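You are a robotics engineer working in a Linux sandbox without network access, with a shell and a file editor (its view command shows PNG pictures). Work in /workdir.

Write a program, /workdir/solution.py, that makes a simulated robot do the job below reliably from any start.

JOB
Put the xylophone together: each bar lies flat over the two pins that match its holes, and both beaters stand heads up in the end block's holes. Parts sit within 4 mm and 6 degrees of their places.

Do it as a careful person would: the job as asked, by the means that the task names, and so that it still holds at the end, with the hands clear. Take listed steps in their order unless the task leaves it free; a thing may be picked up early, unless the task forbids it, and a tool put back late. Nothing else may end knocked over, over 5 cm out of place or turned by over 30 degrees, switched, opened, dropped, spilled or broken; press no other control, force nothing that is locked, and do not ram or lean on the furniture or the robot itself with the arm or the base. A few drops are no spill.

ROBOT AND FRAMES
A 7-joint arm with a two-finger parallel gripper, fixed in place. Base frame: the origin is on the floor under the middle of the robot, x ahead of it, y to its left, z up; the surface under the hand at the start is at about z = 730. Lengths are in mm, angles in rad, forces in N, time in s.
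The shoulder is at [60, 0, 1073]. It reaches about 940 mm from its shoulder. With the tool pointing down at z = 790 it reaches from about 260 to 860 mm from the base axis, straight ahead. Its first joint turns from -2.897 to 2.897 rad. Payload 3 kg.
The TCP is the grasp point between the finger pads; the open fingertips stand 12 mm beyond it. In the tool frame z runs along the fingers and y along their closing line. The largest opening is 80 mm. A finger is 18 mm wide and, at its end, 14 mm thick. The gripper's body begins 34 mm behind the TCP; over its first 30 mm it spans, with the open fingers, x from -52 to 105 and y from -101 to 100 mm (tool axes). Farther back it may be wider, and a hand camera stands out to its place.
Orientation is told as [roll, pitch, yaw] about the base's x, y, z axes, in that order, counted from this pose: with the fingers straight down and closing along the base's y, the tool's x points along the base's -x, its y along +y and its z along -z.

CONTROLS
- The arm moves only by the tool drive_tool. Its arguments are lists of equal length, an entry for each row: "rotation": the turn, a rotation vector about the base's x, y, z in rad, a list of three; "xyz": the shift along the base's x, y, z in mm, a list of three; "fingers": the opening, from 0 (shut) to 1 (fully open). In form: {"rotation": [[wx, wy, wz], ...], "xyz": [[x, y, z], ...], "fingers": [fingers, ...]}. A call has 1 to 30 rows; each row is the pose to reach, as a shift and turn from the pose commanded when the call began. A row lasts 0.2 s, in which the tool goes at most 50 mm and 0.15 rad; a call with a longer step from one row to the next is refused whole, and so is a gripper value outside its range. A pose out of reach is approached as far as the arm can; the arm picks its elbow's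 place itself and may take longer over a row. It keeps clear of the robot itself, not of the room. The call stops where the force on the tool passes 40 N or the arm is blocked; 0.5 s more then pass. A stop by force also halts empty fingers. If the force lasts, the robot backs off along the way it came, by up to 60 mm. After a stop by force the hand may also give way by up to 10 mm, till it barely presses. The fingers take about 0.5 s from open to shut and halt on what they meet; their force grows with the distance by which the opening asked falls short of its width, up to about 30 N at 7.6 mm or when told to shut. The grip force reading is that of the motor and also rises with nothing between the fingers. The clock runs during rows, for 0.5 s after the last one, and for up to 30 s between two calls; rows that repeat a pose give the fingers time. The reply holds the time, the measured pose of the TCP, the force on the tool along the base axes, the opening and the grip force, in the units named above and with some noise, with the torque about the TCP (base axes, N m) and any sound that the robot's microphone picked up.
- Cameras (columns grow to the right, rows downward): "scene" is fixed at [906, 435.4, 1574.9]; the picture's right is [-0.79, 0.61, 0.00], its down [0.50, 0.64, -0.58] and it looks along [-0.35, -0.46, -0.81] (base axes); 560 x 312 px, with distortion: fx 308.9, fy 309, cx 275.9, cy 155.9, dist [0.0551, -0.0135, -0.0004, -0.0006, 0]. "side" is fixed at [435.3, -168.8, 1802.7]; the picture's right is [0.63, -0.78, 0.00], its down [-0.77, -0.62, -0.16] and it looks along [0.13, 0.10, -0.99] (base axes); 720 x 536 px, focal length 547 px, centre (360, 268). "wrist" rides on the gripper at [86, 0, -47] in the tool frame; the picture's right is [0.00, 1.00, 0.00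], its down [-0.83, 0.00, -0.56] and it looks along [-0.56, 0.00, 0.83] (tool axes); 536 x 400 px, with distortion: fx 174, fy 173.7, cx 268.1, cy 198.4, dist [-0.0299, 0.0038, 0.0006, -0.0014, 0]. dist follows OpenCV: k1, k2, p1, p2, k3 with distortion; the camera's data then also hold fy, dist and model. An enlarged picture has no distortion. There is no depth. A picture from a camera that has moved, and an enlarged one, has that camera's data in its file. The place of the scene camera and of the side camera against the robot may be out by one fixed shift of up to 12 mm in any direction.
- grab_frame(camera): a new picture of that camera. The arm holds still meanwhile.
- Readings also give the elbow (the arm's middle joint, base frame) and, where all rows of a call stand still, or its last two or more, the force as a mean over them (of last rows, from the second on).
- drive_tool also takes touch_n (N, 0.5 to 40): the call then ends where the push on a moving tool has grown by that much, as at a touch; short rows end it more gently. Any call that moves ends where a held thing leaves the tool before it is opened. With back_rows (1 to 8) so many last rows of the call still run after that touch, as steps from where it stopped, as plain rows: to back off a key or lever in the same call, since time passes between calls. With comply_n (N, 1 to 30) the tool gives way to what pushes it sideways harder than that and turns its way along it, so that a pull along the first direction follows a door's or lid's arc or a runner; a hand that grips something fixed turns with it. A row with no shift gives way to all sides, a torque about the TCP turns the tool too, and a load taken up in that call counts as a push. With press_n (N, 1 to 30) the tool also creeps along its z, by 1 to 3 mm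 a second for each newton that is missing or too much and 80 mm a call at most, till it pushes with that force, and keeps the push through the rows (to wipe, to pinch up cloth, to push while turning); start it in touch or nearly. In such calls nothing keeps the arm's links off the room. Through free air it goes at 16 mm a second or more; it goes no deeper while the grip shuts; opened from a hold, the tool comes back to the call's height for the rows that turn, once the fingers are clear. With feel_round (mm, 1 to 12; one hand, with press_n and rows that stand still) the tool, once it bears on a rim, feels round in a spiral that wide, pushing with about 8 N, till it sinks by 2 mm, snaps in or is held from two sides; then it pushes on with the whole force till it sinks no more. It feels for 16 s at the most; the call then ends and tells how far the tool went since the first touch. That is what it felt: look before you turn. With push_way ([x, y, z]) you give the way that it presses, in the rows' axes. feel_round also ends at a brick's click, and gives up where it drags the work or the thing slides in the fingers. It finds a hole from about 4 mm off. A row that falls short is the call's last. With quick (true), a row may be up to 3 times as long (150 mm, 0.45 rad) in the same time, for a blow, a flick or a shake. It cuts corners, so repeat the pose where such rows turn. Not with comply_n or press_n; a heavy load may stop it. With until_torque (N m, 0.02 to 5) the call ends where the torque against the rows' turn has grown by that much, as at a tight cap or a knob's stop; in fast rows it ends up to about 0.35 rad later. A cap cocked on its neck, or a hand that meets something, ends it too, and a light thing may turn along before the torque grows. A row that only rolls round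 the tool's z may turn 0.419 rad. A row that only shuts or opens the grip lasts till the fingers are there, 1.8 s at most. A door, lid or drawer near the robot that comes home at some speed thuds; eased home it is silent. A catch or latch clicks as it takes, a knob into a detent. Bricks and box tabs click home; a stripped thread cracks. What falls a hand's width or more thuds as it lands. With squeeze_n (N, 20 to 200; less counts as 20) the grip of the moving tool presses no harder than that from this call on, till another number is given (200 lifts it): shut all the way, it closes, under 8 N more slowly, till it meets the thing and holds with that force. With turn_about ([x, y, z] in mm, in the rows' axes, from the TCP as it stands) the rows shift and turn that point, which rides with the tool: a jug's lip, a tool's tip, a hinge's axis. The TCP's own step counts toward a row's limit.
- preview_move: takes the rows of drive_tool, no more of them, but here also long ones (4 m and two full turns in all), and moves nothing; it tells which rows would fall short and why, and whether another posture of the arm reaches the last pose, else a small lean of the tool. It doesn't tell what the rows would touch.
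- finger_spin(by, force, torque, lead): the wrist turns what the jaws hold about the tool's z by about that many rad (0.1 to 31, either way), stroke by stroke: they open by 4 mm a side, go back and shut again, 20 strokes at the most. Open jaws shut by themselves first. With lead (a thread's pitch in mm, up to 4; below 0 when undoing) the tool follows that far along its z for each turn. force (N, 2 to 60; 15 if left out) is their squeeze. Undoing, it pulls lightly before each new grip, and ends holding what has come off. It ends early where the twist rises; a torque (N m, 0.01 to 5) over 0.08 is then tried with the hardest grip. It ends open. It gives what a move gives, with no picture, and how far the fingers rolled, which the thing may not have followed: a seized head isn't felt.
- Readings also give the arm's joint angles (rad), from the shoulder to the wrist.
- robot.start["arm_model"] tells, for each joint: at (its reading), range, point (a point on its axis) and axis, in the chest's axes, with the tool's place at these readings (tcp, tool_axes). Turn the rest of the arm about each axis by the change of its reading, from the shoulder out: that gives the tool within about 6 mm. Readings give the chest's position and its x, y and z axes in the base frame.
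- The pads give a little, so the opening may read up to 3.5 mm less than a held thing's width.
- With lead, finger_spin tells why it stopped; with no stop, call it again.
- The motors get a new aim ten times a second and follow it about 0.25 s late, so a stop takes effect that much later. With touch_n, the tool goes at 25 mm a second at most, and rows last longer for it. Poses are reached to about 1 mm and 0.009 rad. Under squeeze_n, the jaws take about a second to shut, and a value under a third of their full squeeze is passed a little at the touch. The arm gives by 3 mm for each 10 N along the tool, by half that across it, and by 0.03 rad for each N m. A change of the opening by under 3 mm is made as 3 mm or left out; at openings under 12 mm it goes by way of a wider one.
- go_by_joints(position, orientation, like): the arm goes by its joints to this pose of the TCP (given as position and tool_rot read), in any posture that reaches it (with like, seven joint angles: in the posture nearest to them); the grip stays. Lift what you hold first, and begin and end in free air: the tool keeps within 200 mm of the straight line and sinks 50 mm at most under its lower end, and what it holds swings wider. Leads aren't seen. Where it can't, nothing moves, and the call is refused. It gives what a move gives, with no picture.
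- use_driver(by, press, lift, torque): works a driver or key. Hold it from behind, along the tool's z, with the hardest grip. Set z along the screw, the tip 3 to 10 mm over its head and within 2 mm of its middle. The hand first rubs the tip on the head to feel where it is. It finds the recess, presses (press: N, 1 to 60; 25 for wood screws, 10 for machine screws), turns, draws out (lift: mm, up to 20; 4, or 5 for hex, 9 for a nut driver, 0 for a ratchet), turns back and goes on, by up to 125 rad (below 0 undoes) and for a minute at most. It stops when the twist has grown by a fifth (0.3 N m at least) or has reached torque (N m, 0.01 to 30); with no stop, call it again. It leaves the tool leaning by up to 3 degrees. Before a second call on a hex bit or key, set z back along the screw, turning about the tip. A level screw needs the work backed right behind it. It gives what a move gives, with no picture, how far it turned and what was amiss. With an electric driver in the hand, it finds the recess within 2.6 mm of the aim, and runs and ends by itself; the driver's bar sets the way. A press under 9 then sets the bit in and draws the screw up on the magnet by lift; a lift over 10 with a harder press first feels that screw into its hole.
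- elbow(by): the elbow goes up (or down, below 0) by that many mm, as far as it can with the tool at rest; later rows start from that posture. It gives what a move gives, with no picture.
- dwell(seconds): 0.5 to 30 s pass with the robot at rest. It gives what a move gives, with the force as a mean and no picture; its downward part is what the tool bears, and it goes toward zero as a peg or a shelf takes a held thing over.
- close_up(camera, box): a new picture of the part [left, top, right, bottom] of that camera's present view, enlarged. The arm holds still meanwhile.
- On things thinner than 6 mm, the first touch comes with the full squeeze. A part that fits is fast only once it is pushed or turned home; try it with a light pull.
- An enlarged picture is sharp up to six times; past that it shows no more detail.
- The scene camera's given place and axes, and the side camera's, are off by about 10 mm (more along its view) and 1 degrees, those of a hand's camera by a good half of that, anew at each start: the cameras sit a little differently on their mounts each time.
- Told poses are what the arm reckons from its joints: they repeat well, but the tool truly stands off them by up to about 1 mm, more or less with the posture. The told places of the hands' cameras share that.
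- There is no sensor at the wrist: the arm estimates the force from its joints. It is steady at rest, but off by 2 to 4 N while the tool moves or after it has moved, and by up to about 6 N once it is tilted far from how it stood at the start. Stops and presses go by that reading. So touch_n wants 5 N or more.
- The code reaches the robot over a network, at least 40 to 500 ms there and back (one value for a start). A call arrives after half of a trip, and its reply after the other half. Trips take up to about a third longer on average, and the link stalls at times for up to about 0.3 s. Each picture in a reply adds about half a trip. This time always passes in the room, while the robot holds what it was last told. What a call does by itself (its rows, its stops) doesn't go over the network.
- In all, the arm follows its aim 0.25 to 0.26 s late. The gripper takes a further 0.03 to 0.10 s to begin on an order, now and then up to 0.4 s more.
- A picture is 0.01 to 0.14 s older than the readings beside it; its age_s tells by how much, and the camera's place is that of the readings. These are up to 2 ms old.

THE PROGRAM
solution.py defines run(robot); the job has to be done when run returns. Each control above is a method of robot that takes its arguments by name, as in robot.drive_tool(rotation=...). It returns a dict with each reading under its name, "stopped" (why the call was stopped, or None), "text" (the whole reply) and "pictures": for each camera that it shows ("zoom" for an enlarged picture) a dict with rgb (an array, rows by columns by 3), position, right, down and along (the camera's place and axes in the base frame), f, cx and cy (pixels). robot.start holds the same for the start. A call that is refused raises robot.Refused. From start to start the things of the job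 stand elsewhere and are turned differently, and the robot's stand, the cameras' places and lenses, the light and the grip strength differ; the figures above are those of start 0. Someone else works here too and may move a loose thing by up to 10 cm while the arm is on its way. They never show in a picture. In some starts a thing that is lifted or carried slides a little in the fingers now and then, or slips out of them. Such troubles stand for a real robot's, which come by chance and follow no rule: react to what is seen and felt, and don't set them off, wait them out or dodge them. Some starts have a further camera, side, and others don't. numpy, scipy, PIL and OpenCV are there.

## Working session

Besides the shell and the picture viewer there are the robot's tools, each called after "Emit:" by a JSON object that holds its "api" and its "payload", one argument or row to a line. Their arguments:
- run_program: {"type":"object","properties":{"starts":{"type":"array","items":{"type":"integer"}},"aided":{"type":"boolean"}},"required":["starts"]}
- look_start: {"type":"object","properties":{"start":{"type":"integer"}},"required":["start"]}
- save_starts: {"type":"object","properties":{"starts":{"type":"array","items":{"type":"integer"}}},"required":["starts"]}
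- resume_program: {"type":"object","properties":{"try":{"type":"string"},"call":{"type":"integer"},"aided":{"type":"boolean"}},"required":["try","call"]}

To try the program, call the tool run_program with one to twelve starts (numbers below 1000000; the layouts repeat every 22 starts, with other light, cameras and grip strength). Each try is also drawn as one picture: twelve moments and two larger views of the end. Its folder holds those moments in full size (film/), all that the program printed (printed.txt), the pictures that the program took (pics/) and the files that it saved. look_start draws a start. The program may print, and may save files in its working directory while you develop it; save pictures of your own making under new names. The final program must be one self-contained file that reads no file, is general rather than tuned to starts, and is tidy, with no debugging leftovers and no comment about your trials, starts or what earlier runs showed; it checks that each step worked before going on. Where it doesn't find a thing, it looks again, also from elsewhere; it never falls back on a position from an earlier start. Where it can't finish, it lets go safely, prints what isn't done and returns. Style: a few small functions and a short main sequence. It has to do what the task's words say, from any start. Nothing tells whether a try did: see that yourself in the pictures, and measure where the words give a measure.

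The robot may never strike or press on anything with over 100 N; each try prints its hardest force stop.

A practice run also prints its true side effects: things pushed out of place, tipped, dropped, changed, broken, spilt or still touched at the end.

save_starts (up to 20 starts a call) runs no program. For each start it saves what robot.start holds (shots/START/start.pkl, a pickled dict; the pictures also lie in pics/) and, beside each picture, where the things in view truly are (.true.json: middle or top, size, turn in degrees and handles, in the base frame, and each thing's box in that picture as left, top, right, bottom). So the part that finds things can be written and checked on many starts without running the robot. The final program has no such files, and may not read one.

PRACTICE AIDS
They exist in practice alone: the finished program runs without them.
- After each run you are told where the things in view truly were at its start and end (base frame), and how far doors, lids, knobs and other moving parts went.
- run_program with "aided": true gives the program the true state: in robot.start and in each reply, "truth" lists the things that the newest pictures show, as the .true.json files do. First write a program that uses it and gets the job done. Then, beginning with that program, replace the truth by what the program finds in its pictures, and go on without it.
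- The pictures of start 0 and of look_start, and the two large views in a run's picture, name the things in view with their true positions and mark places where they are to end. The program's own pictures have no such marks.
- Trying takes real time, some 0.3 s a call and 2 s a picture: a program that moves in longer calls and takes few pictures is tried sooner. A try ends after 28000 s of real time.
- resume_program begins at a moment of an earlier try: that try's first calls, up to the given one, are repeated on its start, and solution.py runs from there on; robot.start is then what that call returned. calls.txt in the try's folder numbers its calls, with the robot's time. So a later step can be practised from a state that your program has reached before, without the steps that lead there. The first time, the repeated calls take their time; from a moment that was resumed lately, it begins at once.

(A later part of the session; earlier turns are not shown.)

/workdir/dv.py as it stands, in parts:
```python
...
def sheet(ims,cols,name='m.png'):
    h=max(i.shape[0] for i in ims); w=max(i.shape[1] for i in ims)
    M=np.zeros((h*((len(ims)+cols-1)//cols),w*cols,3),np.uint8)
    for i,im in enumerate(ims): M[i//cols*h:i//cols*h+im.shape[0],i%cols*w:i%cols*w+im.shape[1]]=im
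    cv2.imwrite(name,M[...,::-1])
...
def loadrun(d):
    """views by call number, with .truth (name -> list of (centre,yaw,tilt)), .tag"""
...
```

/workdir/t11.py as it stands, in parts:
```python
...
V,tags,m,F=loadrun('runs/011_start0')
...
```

```bash
cd /workdir; sed -n 1,330p src/e_job.py
```

```text
# ---------------------------------------------------------------- the workplace

# Views for the calibration: how far along the frame, the hand's yaw and lean, the camera's distance.
CALIBRATION = [(-70, 1.57, 0 * X, 160), (-80, 0, 0.5 * X, 180), (-80, 0, 0 * X, 140),
               (0, 0, -0.45 * Y, 200), (0, 0, 0.35 * Y, 180), (80, 0, 0 * X, 140),
               (80, 0, -0.5 * X, 180), (70, -1.57, 0 * X, 160)]
# Views for the survey: places round the frame, and the hand's yaw.
SURVEY = [(0, 290, 0), (0, -290, 0), (0, 0, 0), (120, -290, 0.5), (120, 0, 0), (120, 260, -0.5),
          (-170, 260, 0.5), (-170, 0, 0), (-170, -290, -0.5)]


class Bench:
    """The arm, what is known of the things, and the ways to look at them and get to them."""

    def __init__(self, robot):
        self.arm, self.frame = Arm(robot), Frame()
        self.bars, self.beaters = [Bar(*row) for row in BARS], [Beater(), Beater()]
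        self.held, self.hold = None, None           # the part in the hand, and its pose there
        self.taken = None                           # the hand's pose where it took that part
        self.grasps, self.misses = 0, []            # how many grasps took hold, and where others failed
        self.done = set()                           # the parts that were seen in their seats

    def solids(self, *but):
        return [box.at(thing.where) for thing in [self.frame] + self.bars + self.beaters
                if thing.where is not None and thing not in (self.held, *but) for box in thing.boxes]

    def clearance(self, hand, opening, *but):
        """The least distance from the hand to the things and to the surface they are on."""
        points = apply(hand, hand_hull(opening))
        floor = min([self.frame.where[2, 3]] + [corners(part)[:, 2].min() for part in but])
        near = [box for box in self.solids(*but) if box.distance(hand[:3, 3]) < 260]
        return min([points[:, 2].min() - floor] + [box.distance(points).min() for box in near])

    def travel(self, goal):
        """Goes to the goal, over everything that is in the way."""
        arm, points = self.arm, hand_hull(80)[::5]
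        if self.held:
            points = np.vstack([points, apply(self.hold, surface_points(self.held.boxes))])
        level = TABLE if self.frame.where is None else self.frame.where[2, 3]
        posts = [part.where[:3, 3] for part in self.beaters if part in self.frame.fitted]
        rows, height = [arm.aim] + path(arm.aim, goal, 35), 0
        for row in rows:
            swept = apply(row, points)
            least = np.full(len(swept), level + Frame.PIN_TOP + 12)
            for post in posts:
                least[norm((swept - post)[:, :2], axis=1) < 25] = post[2] + Beater.LENGTH / 2 + 15
            if (least > swept[:, 2]).any():
                height = max(height, row[2, 3] + (least - swept[:, 2]).max())
        arm.move(*[raised(row, max(height - row[2, 3], 0)) for row in rows], goal, stride=42)

    def face(self, place, yaw=0.0, distance=300):
        """Brings the camera over a place."""
        known = self.frame.where is not None
        along = heading(self.frame.where[:3, 0] if known else place - SHOULDER)
        goal = self.arm.facing(place, attitude(along + yaw), distance, 0.4)
        while known and self.clearance(goal, 80) < 20:
            goal = raised(goal, 10)
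        self.travel(goal)

    def past_held(self, view):
        """The view without what the held part covers."""
        boxes = self.held.boxes if self.held else []
        return view.behind([box.at(view.hand @ self.hold) for box in boxes])

    # The frame

    def find_frame(self):
        """Takes hints from every camera in turn and looks at each from above."""
        arm, frame = self.arm, self.frame
        heights = TABLE + np.array([0, 12, 24])
        for camera in sorted(arm.robot.start["pictures"], key=("side", "scene", "wrist").index):
            view = arm.look() if camera == "wrist" else arm.look_from_room(camera)
            for hint in search(view, frame, SHOULDER + 300 * X, 700, heights[1:2], count=2):
                place = apply(hint, frame.face * Z)
                self.face(place)
                where, score = spot(arm.look(), frame, place, 130, heights, ANY_WAY)
                if score > frame.sure:
                    frame.where = levelled(where)
                    return
        raise Trouble("it is not to be seen")

    def calibrate(self):
        """Looks at the frame from many sides, to learn how the camera sits on the hand."""
        arm, frame = self.arm, self.frame
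        views, sightings = [], []
        for y, yaw, lean, distance in CALIBRATION:
            axes = attitude(heading(frame.where[:3, 0]) + yaw, frame.where[:3, :3] @ lean)
            self.travel(arm.facing(apply(frame.where, [0, y, frame.FELT]), axes, distance))
            view = arm.look(corners(frame))
            heights = frame.where[2, 3] + np.array([-15, 0, 15])
            where, score = spot(view, frame, frame.where[:3, 3], 45, heights, ANY_WAY)
            if score > frame.sure:
                views.append(view)
                sightings.append(where)
        if len(views) < 6:
            raise Trouble("too few views show it")
        mount, where = solve_mount(views, frame, sightings, arm.mount)
        if min(agreement([view], frame, where) for view in views) < frame.sure - 0.1:
            raise Trouble("its views disagree")
        arm.mount, frame.where = mount, where

    def move_frame(self, found, sure):
        """Takes over a new pose of the frame if it is sure enough."""
        where, score = found
        if score > sure:
            self.frame.where = where
            for part in self.frame.fitted:
                part.where = where @ part.seat
        return score > sure

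    def see_frame(self, view):
        frame = self.frame
        return self.move_frame(fit([self.past_held(view)], frame, frame.where, FLAT, 4), frame.sure)

    def find_frame_again(self):
        frame = self.frame
        for yaw in (0, 0.6, -0.6):
            self.face(apply(frame.where, frame.face * Z), yaw, 250)
            view, place = self.past_held(self.arm.look()), frame.where[:3, 3]
            if self.see_frame(view) or self.move_frame(
                    spot(view, frame, place, 150, place[2:], FLAT, 6), frame.sure):
                return
        raise Trouble("the frame is lost")

    # The parts

    def off_seat(self, part, where):
        """How far that pose is from the part's seat, in its middle or by its slant."""
        if part.seat is None:
            return np.inf
        off = inv(self.frame.where @ part.seat) @ where
        return max(norm(off[:3, 3]), 50 * norm(off[1:3, 0]))

    def count_in(self, part):
        """From now on the part is taken to be in its seat, and to move with the frame."""
        self.frame.fitted.add(part)
        part.where = self.frame.where @ part.seat

    def confirm(self, part, guess):
        """Looks closely, from where the hand is, whether the part lies near the guessed pose."""
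        view = self.arm.look(apply(guess, 1.2 * surface_points(part.boxes, 400)))
        where, score = fit_loose(view, part, guess)
        twins = [other.where for other in self.beaters if part in self.beaters and other is not part]
        if (score < part.sure or abs(where[2, 0]) > 0.75 or not -25 < where[2, 3] - TABLE < 125
                or any(twin is not None and norm((where - twin) @ [*Beater.BALL, 1]) < 15 for twin in twins)):
            return False
        part.where = where
        self.frame.fitted.discard(part)
        if self.off_seat(part, where) < part.slack:
            self.count_in(part)
        return True

    def see_part(self, part, view, middle, thorough):
        """Searches the picture for the part, and looks closely at what may be it."""
        heights = self.frame.where[2, 3] + np.array([-2, 15, 32, 50, 70] if thorough else [15])
        fits = [(fit_loose if thorough else fit_level)(view, part, guess)
                for lying in (part.rests if thorough else part.rests[:1])
                for guess in search(view, part, middle, 210, heights, lying)]
        fits.sort(key=lambda found: -found[1])
        return any(self.confirm(part, where) for where, score in fits[:3] if score > 0.6 * part.sure)

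    def survey(self, parts, places, thorough=True):
        """Looks from place after place till the parts are found; gives those that are not."""
        for x, y, yaw in places:
            if parts:
                place = apply(self.frame.where, [x, y, 15])
                self.face(place, yaw)
                view = self.arm.look()
                parts = [part for part in parts if not self.see_part(part, view, place, thorough)]
        return parts

    def find_again(self, part):
        """Searches round the place where the part was, then everywhere."""
        places = [] if part.where is None else [
            (*(inv(self.frame.where) @ part.where)[:2, 3], yaw) for yaw in (0, 0.8)]
        if part not in self.frame.fitted:
            part.where = None
        if self.survey([part], places + SURVEY):
            raise Impasse("it is not to be seen")

    def see_in_hand(self, *views):
        """Measures how the held part sits in the fingers, where it may have slid."""
        part, hand = self.held, views[0].hand
        fits = [fit(views, part, hand @ self.hold, part.gripped, 4)]
        if fits[0][1] < part.sure + 0.1:
            slides = [hand @ pose([x, 0, z], turn(angle * Y)) @ self.hold for x, z, angle
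                      in product(range(-24, 25, 4), range(-6, 7, 3), np.arange(-0.4, 0.41, 0.05))]
            slides.sort(key=lambda slid: -agreement(views[:1], part, slid))
            fits += [fit(views, part, slid, part.gripped, 2.5) for slid in slides[:6]]
        where, score = best(fits)
        if score < part.sure:
            raise Trouble("it is not seen in the hand")
        self.hold = inv(hand) @ where

    def see_in_seat(self, part):
        """How far from its seat the part is seen from where the hand is; infinite if it is not."""
        frame = self.frame
        screens = self.solids(part, frame) + [box.at(frame.where) for box in frame.ends]
        view = self.arm.look(corners(part)).behind(screens)
        starts = [part.where @ about(part.pivot, pose(axes=turn(lean))) for lean in part.leans]
        where, score = best(fit([view], part, start, part.seated, 4, part.pivot) for start in starts)
        otherwise = fit([view], part, where, part.loose, 6)
        if otherwise[1] > score + 0.1:
            where, score = otherwise
        return self.off_seat(part, where) if score > part.sure_seated else np.inf


# ---------------------------------------------------------------- picking up

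def on_edge(part):
    return isinstance(part, Bar) and abs(part.where[2, 1]) > abs(part.where[2, 2])


def bar_grasps(bar):
    """Ways to take a bar across its middle, as (cost, the hand's pose, the opening)."""
    along = bar.where[:3, 0]
    up, height, width = (1, bar.WIDTH, bar.THICK) if on_edge(bar) else (2, bar.THICK, bar.WIDTH)
    down = -bar.where[:3, up] * np.sign(bar.where[2, up])
    for way, shift, pitch, roll, room in product((1, -1), range(-42, 43, 14), np.arange(-6, 7) * 0.06,
                                                 (0, -0.15, 0.15, -0.3, 0.3), (18, 8)):
        axes = np.c_[way * along, np.cross(down, way * along), down] @ turn(roll * X) @ turn(pitch * Y)
        place = bar.where[:3, 3] + shift * along - (height / 2 + 3 + 4 * abs(pitch)) * down
        cost = 60 * abs(pitch) + 300 * abs(roll) + abs(shift) + 18 - room
        yield cost, pose(place, axes), width + room


def beater_grasps(beater):
    """Ways to take a beater by its shaft, with its head on the camera's side."""
    along = beater.where[:3, 0]
    across = unit(np.cross(along, Z))
    for reach, roll, short in product(range(70, 111, 8), np.arange(-11, 12) * 0.04, (1, 4, 7)):
        axes = np.c_[along, across, np.cross(along, across)] @ turn(roll * X)
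        place = apply(beater.where, beater.TIP) + reach * along - short * axes[:, 2]
        yield 30 * abs(roll) + 0.7 * abs(reach - 94) + 3 * short, pose(place, axes), 17.0


def plan_grasp(bench, part):
    """The best grasp that is in reach and has room; sets the fingers' opening for it."""
    def cost(grasp):
        """It grows as the joints near their limits and the camera sticks out from the bench."""
        own, hand, _ = grasp
        twist = wrist_turn(hand)[3] - heading(hand[:3, 3] - SHOULDER) - np.pi / 4
        return (own + 50 * max(abs(twist) - 2.5, 0) + 5 * max(stretch(hand) + 2, 0)
                + 0.03 * norm(apply(inv(bench.frame.where) @ hand, 100 * X))
                + 25 * sum(norm(hand[:3, 3] - miss) < 9 for miss in bench.misses))

    grasps = (bar_grasps if isinstance(part, Bar) else beater_grasps)(part)
    for _, hand, opening in sorted(grasps, key=cost):
        if stretch(hand) < 5 and bench.clearance(hand, opening, part) > 0.8:
            bench.arm.opening = opening
            return hand
    raise Impasse("there is no room to take it")


def hover_over(bench, part):
    """Goes over the part till it is seen from there to lie as planned; gives the grasp."""
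    grasp = plan_grasp(bench, part)
    for _ in range(3):
        bench.travel(raised(grasp, 65))
        if not bench.confirm(part, part.where):
            raise Trouble("it is not where it was")
        planned, grasp = grasp, plan_grasp(bench, part)
        if norm((grasp - planned)[:3], axis=0) @ [60, 60, 0, 1] < 25:
            return grasp
    bench.travel(raised(grasp, 65))
    return grasp


def take_hold(bench, part, grasp):
    """Shuts the fingers on the part, once the hand has got to the grasp."""
    arm = bench.arm
    if arm.feel_to(grasp) < 4:
        arm.grip(0)
    if abs(arm.width - (part.THICK if on_edge(part) else part.WIDTH) + 1) > 2:
        bench.misses.append(grasp[:3, 3])
        raise Trouble("the fingers do not get hold of it")
    # The fingers square the part up. A bar's x is counted away from the camera.
    hold = inv(grasp) @ part.where
    along = unit(hold[:3, 0] * [1, 0, 1]) * (-np.sign(hold[0, 0]) if isinstance(part, Bar) else 1)
    bench.held, bench.hold = part, pose(hold[:3, 3] * [1, 0, 1], np.c_[along, Y, np.cross(along, Y)])
    bench.frame.fitted.discard(part)
    bench.grasps += 1


def pick_up(bench, part):
    bench.taken = grasp = hover_over(bench, part)
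    bench.arm.move(grasp @ pose(-24 * Z))
    take_hold(bench, part, grasp)
    bench.arm.move(raised(grasp, 50), stride=12)
    if on_edge(part):
        lay_flat(bench, part)
        raise Trouble("it stood on its edge")


def lay_flat(bench, bar):
    """Leans a bar that was taken on its edge past its balance, and lets it sink onto a face."""
    arm, foot = bench.arm, (bar.WIDTH + 3) * Z
    for lift, roll in product(range(6, 70, 4), (0.65, -0.65)):
        hand = raised(bench.taken @ about(foot, pose(axes=turn(roll * X))), lift)
        if stretch(hand) < 0 and bench.clearance(hand, 30, bar) > 2:
            break
    arm.move(raised(hand, 40), hand, stride=15)
    bench.held = None
    arm.grip(30)


# ---------------------------------------------------------------- putting in

def hand_for(bench, seat, lift=0.0):
    """The hand's pose that has the held part `lift` mm over a seat."""
    return raised(bench.frame.where @ seat, lift) @ inv(bench.hold)


def let_go(bench, opening):
    bench.arm.grip(opening)
    bench.count_in(bench.held)
    bench.held = None


def line_up(bench, seat, lift, look):
    """Brings the held part `lift` mm over a seat; `look` measures both from there."""
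    ends = surface_points(bench.held.boxes, 400)
    for _ in range(5):
        bench.travel(hand_for(bench, seat, lift))
        if not look():
            bench.find_frame_again()
        elif abs(apply((bench.arm.hand - hand_for(bench, seat, lift)) @ bench.hold, ends)).max() < 4:
            return
    raise Trouble("it does not line up")
```

```bash
cd /workdir; sed -n 331,800p src/e_job.py
```

```text
def seat_bar(bench, bar):
    """Lowers the bar over the pins that match its holes, as far as the fingers have room."""
    arm, pins = bench.arm, Frame.PIN_TOP - Frame.FELT

    def look():
        view = arm.look()
        bench.see_in_hand(view)
        return bench.see_frame(view)

    if bench.clearance(hand_for(bench, bar.seat, pins + 12), 32) < 2:
        raise Impasse("the hand has no room over its pins")
    line_up(bench, bar.seat, pins + 12, look)
    short = next((gap for gap in np.arange(0.5, 15, 0.5)
                  if bench.clearance(hand_for(bench, bar.seat, gap), 32) > 0.8), 15)
    arm.move(hand_for(bench, bar.seat, pins + 4), stride=5)
    if arm.feel_to(hand_for(bench, bar.seat, short), stride=2) + short > 16 or arm.width < 3:
        raise Trouble("it does not go over the pins")
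    let_go(bench, 32)
    arm.move(raised(arm.aim, 70), stride=15)


def turn_seat(bench, beater):
    """Turns the beater's seat about its axis, so that the hand has room and reach."""
    seats = []
    for angle in np.radians(np.arange(10, 175, 5)):
        seat = pose(beater.seat[:3, 3], turn(angle * Z) @ UPRIGHT)
        hand = hand_for(bench, seat)
        room, strain = bench.clearance(hand, 22, beater), max(stretch(hand @ pose(-50 * Z)) + 10, 0)
        seats.append((seat, min(room, 6) - 0.2 * strain - abs(angle - 0.95)))
    beater.seat = best(seats)[0]


def sink_beater(bench, beater, lift):
    """Lowers the beater from `lift` mm to the bottom of its hole, and leaves it to come to rest."""
    arm = bench.arm

    def way_left():
        return (arm.hand - hand_for(bench, beater.seat))[2, 3]

    arm.move(hand_for(bench, beater.seat, lift), stride=4)
    arm.feel_to(hand_for(bench, beater.seat, -4), stride=1.2)
    if way_left() > 6 and arm.width > 3:
        arm.feel_round()
    if way_left() > 6 or arm.width < 3:
        raise Trouble("it does not go into the hole")
    let_go(bench, 22)
    arm.back_off(50)
    arm.wait(3)


def stand_beater(bench, beater):
    """Stands the held beater, head up, in its hole in the end block."""
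    arm, frame = bench.arm, bench.frame
    hole, depth = np.r_[beater.seat[:2, 3], frame.BLOCK_TOP], frame.HOLE_DEPTH

    def look():
        view = arm.look(apply(frame.where, hole + 18 * np.vstack([np.eye(3), -np.eye(3)])))
        bench.see_in_hand(arm.look(), view)
        found = fit([bench.past_held(view)], Hole(hole), frame.where, SHIFTED, 4)
        return bench.move_frame(found, Hole.sure)

    bench.see_in_hand(arm.look())
    turn_seat(bench, beater)
    # From a little aside and behind, the camera sees the hole between the palm and the pads.
    for gap in (38, 10):
        (above, _, ahead), below = arm.mount[:3, 3], gap - apply(bench.hold, beater.TIP)[0]
        back = max(ahead + (-22 - ahead) * (above + below) / above, 5)
        line_up(bench, beater.seat @ pose([0, 10, -back]), depth + gap, look)
    arm.move(hand_for(bench, beater.seat, depth + 10), stride=4)
    sink_beater(bench, beater, depth + 4)


def straighten(bench, beater):
    """Stands a beater up anew for as long as it comes to rest at the full play of its hole."""
    arm = bench.arm
    for _ in range(8):
        bench.hold, arm.opening = pose(-15 * X), 22
        turn_seat(bench, beater)
        grasp = hand_for(bench, beater.seat)
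        bench.travel(grasp @ pose(-50 * Z))
        if not beater.LEANING < bench.see_in_seat(beater) < beater.slack:
            return
        take_hold(bench, beater, grasp)
        arm.move(raised(grasp, 3), stride=2)
        bench.see_in_hand(arm.look())
        sink_beater(bench, beater, 3)
    raise Trouble("it keeps leaning")


def check(bench, part):
    """Makes sure, from more than one place if need be, that the part sits well in its seat."""
    off = bench.see_in_seat(part)
    for yaw in (0, 0.7, -0.7):
        if off > part.slack:
            bench.face(part.where[:3, 3], yaw, 180)
            bench.see_frame(bench.arm.look())
            off = bench.see_in_seat(part)
    if off > part.slack:
        bench.find_again(part)
    elif isinstance(part, Beater) and off > part.LEANING:
        straighten(bench, part)
    if part not in bench.frame.fitted:
        raise Trouble("it is not in its seat")


# ---------------------------------------------------------------- the job

def recover(bench):
    """Gets the hand clear after a mishap; what it still holds stays in it."""
    arm, part = bench.arm, bench.held
    if part:
        arm.grip(0)
        if arm.width > 3:
            arm.drive(path(arm.aim, raised(arm.aim, 35), 10))
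            return
        bench.held, part.where = None, arm.hand @ bench.hold
        if norm((part.where - bench.frame.where @ part.seat)[:2, 3]) < 4:
            bench.count_in(part)
    if arm.aim[2, 3] < bench.frame.where[2, 3] + 160:
        arm.grip(arm.opening or max(arm.width + 8, 17))
        arm.back_off(50)


def put_back(bench):
    """Sets the held part down where it was taken, or else where the hand is."""
    arm = bench.arm
    with suppress(Trouble):
        bench.travel(raised(bench.taken, 30))
    arm.feel_to(raised(arm.aim, (bench.taken - arm.aim)[2, 3]), stride=3)
    bench.held.where, bench.held = arm.hand @ bench.hold, None
    arm.grip(arm.width + 12)
    arm.back_off(60)


def fit_part(bench, part):
    """Takes one part to its seat, starting over from wherever a mishap leaves it."""
    fitted = bench.frame.fitted
    for attempt in range(6):
        try:
            if not bench.held and part not in fitted and (attempt or part.where is None):
                bench.find_again(part)
            if not bench.held and part not in fitted:
                pick_up(bench, part)
            if bench.held:
                (seat_bar if isinstance(part, Bar) else stand_beater)(bench, part)
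            check(bench, part)
            bench.done.add(part)
            return
        except Trouble as trouble:
            print(f"{part.name}: {trouble}")
            recover(bench)
            if part.where is None or (attempt and isinstance(trouble, Impasse)):
                break
    if bench.held:
        put_back(bench)


def get_bearings(bench):
    """Finds the frame, calibrates the camera on it, and finds the parts."""
    for _ in range(3):
        try:
            bench.find_frame()
            bench.calibrate()
            bench.survey(bench.survey(bench.bars + bench.beaters, SURVEY[:2], thorough=False), SURVEY)
            return
        except Trouble as trouble:
            print(f"frame: {trouble}")
    raise Trouble("the frame cannot be measured")


def share_out_holes(bench):
    """The beater that is nearer to the robot goes first, and into the farther hole."""
    bench.beaters.sort(key=lambda part: np.inf if part.where is None else norm(part.where[:3, 3] - SHOULDER))
    holes = sorted(Frame.HOLES, key=lambda hole: -norm(apply(bench.frame.where, hole) - SHOULDER))
    for beater, hole in zip(bench.beaters, holes):
        beater.seat = pose(hole + (Beater.LENGTH / 2 - Frame.HOLE_DEPTH) * Z, UPRIGHT)


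def assemble(bench):
    # Every other bar goes first: with no neighbours yet, it can be lowered right onto the felt.
    bars = bench.bars[::2] + bench.bars[1::2]
    for part in 2 * bars + 2 * bench.beaters:
        if part not in bench.done:
            fit_part(bench, part)


def inspect(bench):
    """Goes over all parts again and mends what is amiss, till none has had to be touched."""
    for _ in range(3):
        grasps = bench.grasps
        bench.find_frame_again()
        for part in bench.bars + bench.beaters:
            bench.done.discard(part)
            fit_part(bench, part)
        if bench.grasps == grasps:
            return


def run(robot):
    bench = Bench(robot)
    try:
        get_bearings(bench)
        share_out_holes(bench)
        assemble(bench)
        inspect(bench)
    except Trouble as trouble:
        print(trouble)
    undone = [part.name for part in bench.bars + bench.beaters if part not in bench.done]
    print("not done: " + ", ".join(undone) if undone else "the xylophone is together")
```

```bash
cd /workdir; cat devtail.py; echo ------; cat exp/common.py; echo ------; cat exp/drop.py; echo -----; cat dv.py; echo -----; cat lastlook.py; echo ----; cat t18.py; cat tr.sh; ls runs | tail -30; nproc
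```

```text
# ======== development only
import pickle, traceback, sys
_run, _fit, _LOG = run, fit, []
def _d(T): return ' '.join(f'{x:.1f}' for x in np.r_[T[:3,3],np.degrees(heading(T[:3,0])),np.degrees(np.arcsin(np.clip(T[2,0],-1,1))),np.degrees(np.arcsin(np.clip(T[2,1],-1,1)))])
_OUT=[]
def _say(*a): _OUT.append(' '.join(map(str,a)))
def fit(views, model, start, freedom, within, *k):
    T,a=_fit(views,model,start,freedom,within,*k); who=sys._getframe(1).f_code.co_name
    if who not in('<listcomp>','spot','<genexpr>','fit_loose','fit_level'):
        extra=''
        if who=='see_in_hand': extra='hand '+_d(inv(views[0].hand)@T)
        _say(f'    {who} {model.name} {a:.2f} [{_d(T)}] moved [{_d(inv(start)@T)}]',extra)
    return T,a
_spot=spot
def spot(*a,**k):
    T,s=_spot(*a,**k); _say(f'    spot {a[1].name} {s:.2f} [{_d(T)}]'); return T,s
_fl=fit_loose
def fit_loose(v,p,g):
    T,s=_fl(v,p,g)
    if sys._getframe(1).f_code.co_name=='confirm' or s>.4: _say(sys._getframe(1).f_code.co_name[:4],f'    loose {p.name} {s:.2f} [{_d(T)}] from [{_d(g)}]')
    return T,s
_solve=solve_mount
def solve_mount(*a):
    m,F=_solve(*a); _say('    MOUNT',np.round(m[:3,3],2).tolist(),Rotation.from_matrix(m[:3,:3]).as_rotvec().round(5).tolist()); _say('    FRAME',_d(F),[round(agreement([v],a[1],F),2) for v in a[0]]); return m,F
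_print=print
def print(*a): _say('!!',*a); _print(*a)
class _R:
    def __init__(s,r): s.r=r; s.start=r.start; s.Refused=r.Refused; s.truth={}
    def __getattr__(s,n):
        def call(**k):
            r=getattr(s.r,n)(**k); q=dict(r)
            if 'pictures' in q: q['pictures']={c:dict(p,rgb=cv2.imencode('.png',p['rgb'])[1]) for c,p in q['pictures'].items()}
            _LOG.append((n,k,q)); f=sys._getframe(1); st=[]
            while f and len(st)<4:
                if f.f_code.co_name not in('drive','look','run'): st.append(f.f_code.co_name)
                f=f.f_back
            if n=='close_up':
                _say(len(_LOG),'look','<'.join(st[:3]),round(r['pictures']['zoom']['f']))
                for t in r.get('truth') or []:
                    key=t['name']; v=(t.get('centre'),t.get('yaw'),t.get('tilt'))
                    if v not in s.truth.setdefault(key,[]): s.truth[key].append(v); _say('       TRUE',key,*v)
            else: _say(len(_LOG),n,'<'.join(st[:3]),len(k.get('xyz',[])),'t',r.get('time'),r.get('position'),r.get('contact_force'),'w',r.get('gripper_width'),'q',np.round(r.get('joint angles',[]),1).tolist(),(r['stopped'] or '')[:90],'REACH' if 'out of reach' in r['text'] else '',*[l for l in r['text'].split('\n') if 'sound' in l or 'heard' in l or 'feel_round' in k and ('fe' in l or 'sank' in l)])
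            return r
        return call
def run(robot):
    try: _run(_R(robot))
    except Exception: print(traceback.format_exc())
    finally:
        if 'Replay' not in type(robot).__name__:
            open('trace.txt','w').write('\n'.join(_OUT)+'\n'); pickle.dump((robot.start,_LOG),open('log.pkl','wb'))
------

def _bench(robot, mount, frame, lens, fitted=True):
    import types
    if 'position' not in robot.start: robot.start=robot.dwell(seconds=0.5)
    robot.start=dict(robot.start); robot.start['pictures']={'wrist':dict(lens,rgb=np.zeros((400,536,3),np.uint8),position=[0,0,0],right=[1,0,0],down=[0,1,0],along=[0,0,1])}
    b=Bench(robot); b.arm.mount=pose(mount[0],turn(mount[1])); b.frame.where=pose(frame[:3],turn(np.radians(frame[3])*Z))
    if fitted:
        for p in b.bars: b.count_in(p)
    return b
def _lean_fit(views,beater,frame):
    seat=frame.where@beater.seat; piv=pose(-65*X)
    starts=[seat@piv@pose(axes=turn([0,a,b]))@inv(piv) for a,b in product((-.05,-.025,0,.025,.05),repeat=2)]
    starts.sort(key=lambda s:-agreement(views,beater,s))
    T,s=best(_fit(views,beater,st,[3,20,20,0,20,20],2.5) for st in starts[:5])
    L=inv(frame.where)@T; c=L[:3,3]-beater.seat[:3,3]; tilt=np.degrees(L[:2,0]); tip=c[:2]-79.6*L[:2,0]; rim=c[:2]-50.6*L[:2,0]
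    return T,f'score {s:.2f} centre {c.round(1)} tilt {tilt.round(1)} tip {tip.round(1)} rim {rim.round(1)}'
------

_drive=Arm.drive; _RNG=[None]; _DROPPED=set(); P_DROP=dict(bar=.4,beater=.7)
def _drop_drive(self,poses,**o):
    f=sys._getframe(1); names=[]; bench=None
    while f:
        names.append(f.f_code.co_name); bench=bench or f.f_locals.get('bench'); f=f.f_back
    if _RNG[0] is None: _RNG[0]=np.random.default_rng(int(abs(self.robot.start['position'][0]*10))+SEED)
    rng=_RNG[0]
    if bench and bench.held and 'line_up' in names and 'travel' in names and bench.held not in _DROPPED:
        _DROPPED.add(bench.held)
        if rng.random()<P_DROP['bar' if isinstance(bench.held,Bar) else 'beater']:
            k=int(rng.integers(1,len(poses)+1)); first=max(k-4,0)
            if first: _drive(self,poses[:first])
            rows=poses[first:k+1]; n=len(rows)
            self.state=self.robot.drive_tool(xyz=[(r-self.aim)[:3,3].tolist() for r in rows],rotation=[turn_between(self.aim,r).tolist() for r in rows],fingers=[0.]*max(n-2,0)+[.45]*min(n,2))
            self.aim=self.hand; _drive(self,[self.aim]*3)
            self.state=dict(self.state,stopped=f'INJECTED drop at {self.hand[:3,3].round()}'); return False
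    return _drive(self,poses,**o)
Arm.drive=_drop_drive; SEED=0
-----
import sys,glob,json,pickle,time,numpy as np,cv2
exec(''.join(open(f).read() for f in sorted(glob.glob('/workdir/src/*.py'))))
np.set_printoptions(precision=2,suppress=True,linewidth=200)
def undist(p):
    p=dict(p)
    if 'dist' in p:
        K=np.array([[p['f'],0,p['cx']],[0,p['fy'],p['cy']],[0,0,1]]); K2=K.copy(); K2[1,1]=p['f']
        p['rgb']=cv2.undistort(p['rgb'],K,np.array(p['dist']),None,K2)
    return p
def desc(T): return np.r_[T[:3,3],np.degrees(heading(T[:3,0])),np.degrees(np.arcsin(np.clip(T[2,0],-1,1))),np.degrees(np.arcsin(np.clip(T[2,1],-1,1)))]
def draw(view,model,T,k=2,im=None):
    if im is None: im=cv2.resize(np.clip(view.rgb,0,255).astype(np.uint8),None,fx=k,fy=k,interpolation=cv2.INTER_CUBIC)
    rows,pl,ok=match(view,model,T,1.5)
    if len(rows):
        e=abs(misfit(rows,pl,inv(view.camera)@T))
        for uv,g in zip(view.pixels(apply(T,rows[:,:3])),ok&(e<.7)): cv2.circle(im,tuple(int(round((x+.5)*k-.5)) for x in uv),1,(0,255,0) if g else (255,0,255),-1)
    return im
def sheet(ims,cols,name='m.png'):
    h=max(i.shape[0] for i in ims); w=max(i.shape[1] for i in ims)
    M=np.zeros((h*((len(ims)+cols-1)//cols),w*cols,3),np.uint8)
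    for i,im in enumerate(ims): M[i//cols*h:i//cols*h+im.shape[0],i%cols*w:i%cols*w+im.shape[1]]=im
    cv2.imwrite(name,M[...,::-1])
FRAME=Frame(); BARL=[Bar(*b) for b in BARS]
import re
def loadrun(d):
    """views by call number, with .truth (name -> list of (centre,yaw,tilt)), .tag"""
    start,log=pickle.load(open(d+'/log.pkl','rb')); tr=open(d+'/trace.txt').read()
    mm=re.findall(r'MOUNT (\[.*?\]) (\[.*?\])',tr)
    H0=pose(start['position'],Rotation.from_euler('xyz',start['tool_rot']).as_matrix()@FINGERS_DOWN)
    m=pose(eval(mm[-1][0]),turn(eval(mm[-1][1]))) if mm else np.eye(4)
    ff=re.findall(r'FRAME (\S+) (\S+) (\S+) (\S+)',tr); F=None
    if ff: f=list(map(float,ff[-1])); F=pose(f[:3],turn(np.radians(f[3])*Z))
    tags=dict((int(a),b) for a,b in re.findall(r'^(\d+) look (\S+)',tr,re.M)); st=start; V={}
    class L(dict):
        def __missing__(s,n):
            st,r,k=V[n]; p=dict(r['pictures']['zoom']); p['rgb']=cv2.imdecode(p['rgb'],1)
            H=pose(st['position'],Rotation.from_euler('xyz',st['tool_rot']).as_matrix()@FINGERS_DOWN)
            v=View(p,H@m,H,[b.at(H) for b in hand_boxes(st['gripper_width'])]) if k['camera']=='wrist' else View(p,camera_pose(p))
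            v.truth=r.get('truth'); v.tag=tags.get(n); v.raw=p['rgb']; s[n]=v; return v
    for i,(n,k,r) in enumerate(log,1):
        if n=='close_up': V[i]=(st,r,k)
        elif 'position' in r: st=r
    return L(),tags,m,F
def trues(v,part):
    out=[]
    for t in v.truth or []:
        if t['name']==(part.name.replace(' bar',' xylophone bar') if isinstance(part,Bar) else 'xylophone beater'):
            out.append(pose(np.array(t['centre'])+[0,0,.3],turn(np.radians(t['yaw']+(0 if isinstance(part,Bar) else 90))*Z)))
    return out
-----
from dv import *
def before(d,msg,k=0,tag='confirm'):
    tr=open(f'runs/{d}/trace.txt').read(); ps=[m.start() for m in re.finditer(re.escape('!! '+msg),tr)]
    return int(re.findall(r'^(\d+) look '+tag,tr[:ps[k]],re.M)[-1])
if __name__=='__main__':
    ims=[]
    for a in sys.argv[1:]:
        d,msg,k=a.split('|'); n=before(d,msg,int(k)); V,*_=loadrun('runs/'+d); im=V[n].raw.copy()
        cv2.putText(im,f'{d} {n} {msg[:30]}',(4,14),0,.45,(255,255,0),1); ims.append(im)
    sheet(ims,3)
----
from dv import *
class R: start=pickle.load(open('shots/0/start.pkl','rb'))
for F in ([677,-130,0],[627,-180,0],[677,20,0],[535,493,45]):
    b=Bench(R); b.frame.where=pose([F[0],F[1],741.5],turn(np.radians(F[2])*Z))
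    for p in b.bars: b.count_in(p)
    share_out_holes(b); b.hold=pose([-15,0,0]); print(F)
    for be,other in ((b.beaters[0],None),(b.beaters[0],b.beaters[1]),(b.beaters[1],b.beaters[0])):
        for x in b.beaters: x.where=None
        if other: other.where=b.frame.where@other.seat
        row=[]
        for a in range(30,125,10):
            h=hand_for(b,pose(be.seat[:3,3],turn(np.radians(a)*Z)@UPRIGHT)); row.append(f'{a}:{b.clearance(h,22):.0f}/{stretch(h@pose(-50*Z)):.0f}')
        print('  ',be.seat[:2,3],other is not None,*row)
#!/bin/bash
# tr.sh run pattern-start lines
f=/workdir/runs/$1/trace.txt; n=$(grep -n -m1 -E "$2" $f | cut -d: -f1); sed -n "$((n-${4:-0})),$((n+$3))p" $f | sed -e 's/<<module>//; s/<_run_code//; s/drive_tool //; s/xylophone //; s/the commanded pose.*//' | cut -c1-${5:-190}
008_start20
008_start6
009_start0
010_start0
011_start0
012_start0
012_start6
013_start1
013_start2
013_start21
013_start3
013_start5
013_start7
013_start8
013_start9
014_start21
014_start7
014_start8
015_start21
016_start21
017_start21
018_start21
019_start21
020_start21
021_start10
021_start11
021_start12
021_start13
021_start4
021_start6
2
```

```bash
cd /workdir; grep -H -B1 '^!!' runs/0{09,10,11,12,13,14,21}_*/trace.txt | grep -v INJECT | grep -i -E 'left|slip|held|leaves' | sed -e 's/<<module>//; s/drive_tool //' | cut -c1-230 | head -20; grep -c . runs/013_*/trace.txt; grep -H '^!!' runs/013_*/trace.txt runs/014_*/trace.txt| cut -c1-150
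```

```text
runs/013_start3/trace.txt-96 move<travel<line_up 17 t 213.0 [654.4, -174.5, 833.0] [-1.2, -1.7, -0.8] w 0.0 q [0.2, 0.6, -0.5, 1.9, 0.4, 0.7, -0.1] stopped in row 12: the held thing left the tool; the commanded pose is now the mea
runs/013_start3/trace.txt:!! purple bar: stopped in row 12: the held thing left the tool; the commanded pose is now the measured one
runs/013_start3/trace.txt-150 move<travel<line_up 17 t 317.7 [616.0, 226.5, 833.0] [-1.0, -0.8, 1.3] w 0.0 q [0.5, 0.5, -0.1, 2.0, 0.1, 0.6, -0.9] stopped in row 5: the held thing left the tool; the commanded pose is now the measu
runs/013_start3/trace.txt:!! red bar: stopped in row 5: the held thing left the tool; the commanded pose is now the measured one
runs/013_start5/trace.txt-166 move<travel<hover_over 15 t 324.3 [707.8, -281.5, 897.5] [-1.9, 1.6, -0.7] w 16.9 q [-0.8, 1.0, 0.2, 1.4, 1.2, 1.5, 0.7] stopped in row 11: the held thing left the tool; the commanded pose is now the 
runs/013_start5/trace.txt:!! beater: stopped in row 11: the held thing left the tool; the commanded pose is now the measured one
runs/013_start9/trace.txt-82 move<pick_up<fit_part 6 t 151.9 [733.2, 273.2, 815.3] [0.6, 1.2, 0.5] w 0.0 q [0.8, 1.0, -0.5, 1.4, 0.5, 0.9, 0.9] stopped in row 6: the held thing left the tool; the commanded pose is now the measured
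runs/013_start9/trace.txt:!! orange bar: stopped in row 6: the held thing left the tool; the commanded pose is now the measured one
runs/021_start12/trace.txt-353 _drop_drive<move<travel 9 t 668.3 [671.5, 68.3, 921.0] [-0.5, -0.2, 0.1] w 0.0 q [-0.0, 0.4, 0.1, 1.9, -0.1, 0.9, 0.1] stopped in row 6: the held thing left the tool; the commanded pose is now the me
runs/021_start12/trace.txt:!! red bar: stopped in row 6: the held thing left the tool; the commanded pose is now the measured one
runs/021_start4/trace.txt-363 _drop_drive<feel_round<sink_beater 2 t 782.9 [640.2, -243.7, 861.1] [-0.6, -0.9, 0.2] w 6.7 q [-0.3, 0.9, -0.5, 1.7, 1.7, 1.9, 0.6] stopped in row 2: it sank and bears again, or is held from two sides
runs/021_start6/trace.txt-85 _drop_drive<move<pick_up 6 t 173.0 [732.9, 274.0, 800.5] [-1.8, -1.4, -0.4] w 0.0 q [0.5, 0.9, -0.2, 1.4, 0.2, 0.8, 1.1] stopped in row 4: the held thing left the tool; the commanded pose is now the me
runs/021_start6/trace.txt:!! orange bar: stopped in row 4: the held thing left the tool; the commanded pose is now the measured one
runs/021_start6/trace.txt-874 _drop_drive<move<pick_up 6 t 1698.5 [490.0, 537.2, 860.9] [-0.2, -1.0, -0.3] w 0.0 q [0.8, 0.7, 0.2, 1.6, -0.1, 0.8, -2.9] stopped in row 6: the held thing left the tool; the commanded pose is now the
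runs/021_start6/trace.txt:!! yellow bar: stopped in row 6: the held thing left the tool; the commanded pose is now the measured one
runs/013_start1/trace.txt:338
runs/013_start2/trace.txt:315
runs/013_start21/trace.txt:437
runs/013_start3/trace.txt:356
runs/013_start5/trace.txt:564
runs/013_start7/trace.txt:349
runs/013_start8/trace.txt:459
runs/013_start9/trace.txt:328
runs/013_start1/trace.txt:!! not done: ['blue bar', 'green bar', 'beater']
runs/013_start2/trace.txt:!! not done: ['purple bar', 'blue bar', 'green bar']
runs/013_start21/trace.txt:!! beater: a pose is out of reach
runs/013_start21/trace.txt:!! beater: there is no room to take it
runs/013_start21/trace.txt:!! beater: there is no room to take it
runs/013_start21/trace.txt:!! beater: there is no room to take it
runs/013_start21/trace.txt:!! beater: the fingers met something
runs/013_start21/trace.txt:!! beater: it does not sit right
runs/013_start21/trace.txt:!! beater: it is not to be seen
runs/013_start21/trace.txt:!! beater: it is not to be seen
runs/013_start21/trace.txt:!! not done: ['blue bar', 'beater']
runs/013_start3/trace.txt:!! purple bar: stopped in row 12: the held thing left the tool; the commanded pose is now the measured one
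runs/013_start3/trace.txt:!! red bar: stopped in row 5: the held thing left the tool; the commanded pose is now the measured one
runs/013_start3/trace.txt:!! not done: ['blue bar', 'beater']
runs/013_start5/trace.txt:!! beater: a pose is out of reach
runs/013_start5/trace.txt:!! beater: stopped in row 11: the held thing left the tool; the commanded pose is now the measured one
runs/013_start5/trace.txt:!! beater: it is not to be seen
runs/013_start5/trace.txt:!! beater: it is not to be seen
runs/013_start5/trace.txt:!! beater: it is not to be seen
runs/013_start5/trace.txt:!! beater: it is not to be seen
runs/013_start5/trace.txt:!! not done: ['pink bar', 'blue bar', 'teal bar', 'beater']
runs/013_start7/trace.txt:!! beater: it does not go into the hole
runs/013_start7/trace.txt:!! beater: it does not go into the hole
runs/013_start7/trace.txt:!! beater: it does not go into the hole
runs/013_start7/trace.txt:!! beater: it does not go into the hole
runs/013_start7/trace.txt:!! Traceback (most recent call last):
runs/013_start8/trace.txt:!! beater: a pose is out of reach
runs/013_start8/trace.txt:!! beater: stopped in row 10: the force on the tool passed its limit at 47 N (the readings are from after the stop); the com
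runs/013_start8/trace.txt:!! beater: the fingers met something
runs/013_start8/trace.txt:!! beater: the fingers met something
runs/013_start8/trace.txt:!! beater: it is not to be seen
runs/013_start8/trace.txt:!! beater: a pose is out of reach
runs/013_start8/trace.txt:!! beater: a pose is out of reach
runs/013_start8/trace.txt:!! beater: a pose is out of reach
runs/013_start8/trace.txt:!! Traceback (most recent call last):
runs/013_start9/trace.txt:!! orange bar: stopped in row 6: the held thing left the tool; the commanded pose is now the measured one
runs/013_start9/trace.txt:!! not done: ['blue bar', 'teal bar']
runs/014_start21/trace.txt:!! the xylophone is together
runs/014_start7/trace.txt:!! beater: it does not line up
runs/014_start7/trace.txt:!! beater: it does not line up
runs/014_start7/trace.txt:!! beater: it does not line up
runs/014_start7/trace.txt:!! beater: it does not line up
runs/014_start7/trace.txt:!! beater: it does not line up
runs/014_start7/trace.txt:!! beater: it does not line up
runs/014_start7/trace.txt:!! the xylophone is together
runs/014_start8/trace.txt:!! the xylophone is togethergrep: runs/009_*/trace.txt: No such file or directory
grep: runs/010_*/trace.txt: No such file or directory
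```

```bash
cd /workdir; python lastlook.py '021_start6|orange bar: there is no room|0' '021_start10|orange bar: there is no room|0' '021_start11|beater: there is no room|0' 2>&1 | tail -3; grep -H '^!!' runs/021_start{6,10,11,12}/trace.txt | sed 's/runs.021_//; s/trace.txt//' | cut -c1-110 | uniq -c | head -70
```

```text
      1 start6/:!! orange bar: stopped in row 4: the held thing left the tool; the commanded pose is now the measured 
      1 start6/:!! orange bar: INJECTED drop at [464. 564. 833.]
      1 start6/:!! orange bar: it is not in its seat
      1 start6/:!! orange bar: there is no room to take it
      1 start6/:!! purple bar: INJECTED drop at [621. 374. 833.]
      1 start6/:!! purple bar: it does not go over the pins
      3 start6/:!! purple bar: a pose is out of reach
      1 start6/:!! purple bar: it does not go over the pins
      1 start6/:!! yellow bar: INJECTED drop at [370. 723. 836.]
      5 start6/:!! yellow bar: it is not in its seat
      1 start6/:!! red bar: INJECTED drop at [438. 590. 833.]
      1 start6/:!! red bar: it is not in its seat
      1 start6/:!! orange bar: there is no room to take it
      1 start6/:!! orange bar: it is not to be seen
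      6 start6/:!! yellow bar: it is not in its seat
      1 start6/:!! beater: INJECTED drop at [791. 370. 910.]
      1 start6/:!! beater: there is no room to take it
      1 start6/:!! beater: INJECTED drop at [625. 384. 887.]
      2 start6/:!! beater: there is no room to take it
      5 start6/:!! yellow bar: it is not in its seat
      1 start6/:!! yellow bar: stopped in row 6: the held thing left the tool; the commanded pose is now the measured 
      1 start6/:!! orange bar: it is not to be seen
      2 start6/:!! beater: there is no room to take it
      3 start6/:!! yellow bar: it is not in its seat
      1 start6/:!! yellow bar: it does not go over the pins
      2 start6/:!! yellow bar: it is not in its seat
      1 start6/:!! orange bar: it is not to be seen
      2 start6/:!! beater: there is no room to take it
      6 start6/:!! yellow bar: it is not in its seat
      1 start6/:!! orange bar: it is not to be seen
      2 start6/:!! beater: there is no room to take it
      1 start6/:!! not done: yellow bar, orange bar, beater
      1 start10/:!! orange bar: INJECTED drop at [670. -78. 833.]
      1 start10/:!! orange bar: there is no room to take it
      1 start10/:!! red bar: INJECTED drop at [632. 248. 833.]
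      1 start10/:!! red bar: it is not where it was
      2 start10/:!! orange bar: there is no room to take it
      1 start10/:!! beater: INJECTED drop at [ 705. -155.  911.]
      5 start10/:!! beater: it is not where it was
      1 start10/:!! beater: INJECTED drop at [793. 319. 911.]
      3 start10/:!! beater: it is not where it was
      1 start10/:!! beater: the fingers do not get hold of it
      1 start10/:!! beater: there is no room to take it
      2 start10/:!! orange bar: there is no room to take it
      1 start10/:!! beater: there is no room to take it
      1 start10/:!! beater: it is not where it was
      1 start10/:!! beater: the fingers do not get hold of it
      1 start10/:!! beater: there is no room to take it
      1 start10/:!! not done: orange bar, beater
      1 start11/:!! green bar: INJECTED drop at [667. -76. 834.]
      1 start11/:!! green bar: it stood on its edge
      1 start11/:!! orange bar: INJECTED drop at [ 669. -179.  834.]
      1 start11/:!! orange bar: there is no room to take it
      1 start11/:!! teal bar: INJECTED drop at [ 709. -263.  834.]
      2 start11/:!! orange bar: there is no room to take it
      1 start11/:!! beater: INJECTED drop at [ 730. -113.  912.]
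      1 start11/:!! beater: there is no room to take it
      1 start11/:!! beater: INJECTED drop at [ 704. -312.  912.]
      2 start11/:!! beater: there is no room to take it
      2 start11/:!! orange bar: there is no room to take it
      2 start11/:!! beater: there is no room to take it
      1 start11/:!! not done: orange bar, beater
      1 start12/:!! pink bar: INJECTED drop at [670. 107. 833.]
      1 start12/:!! blue bar: INJECTED drop at [677. -28. 832.]
      1 start12/:!! blue bar: it is not in its seat
      4 start12/:!! blue bar: it stood on its edge
      6 start12/:!! teal bar: it does not go over the pins
      1 start12/:!! yellow bar: it does not line up
      1 start12/:!! red bar: INJECTED drop at [648. 214. 833.]
      1 start12/:!! red bar: it stood on its edge
```

```bash
cd /workdir; cat > t19.py <<'E'
from dv import *
cases=[('021_start6',120),('021_start6',635),('021_start10',92),('021_start10',207),('021_start10',331),('021_start11',214),('021_start12',102),('021_start12',357),('021_start4',321)]
ims=[]
for d,n in cases:
    V,*_=loadrun('runs/'+d); im=cv2.resize(V[n].raw,(480,358)); cv2.putText(im,f'{d} {n}',(4,14),0,.5,(255,255,0),1); ims.append(im)
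sheet(ims,3)
E
python t19.py
```

```text
(no output)
```

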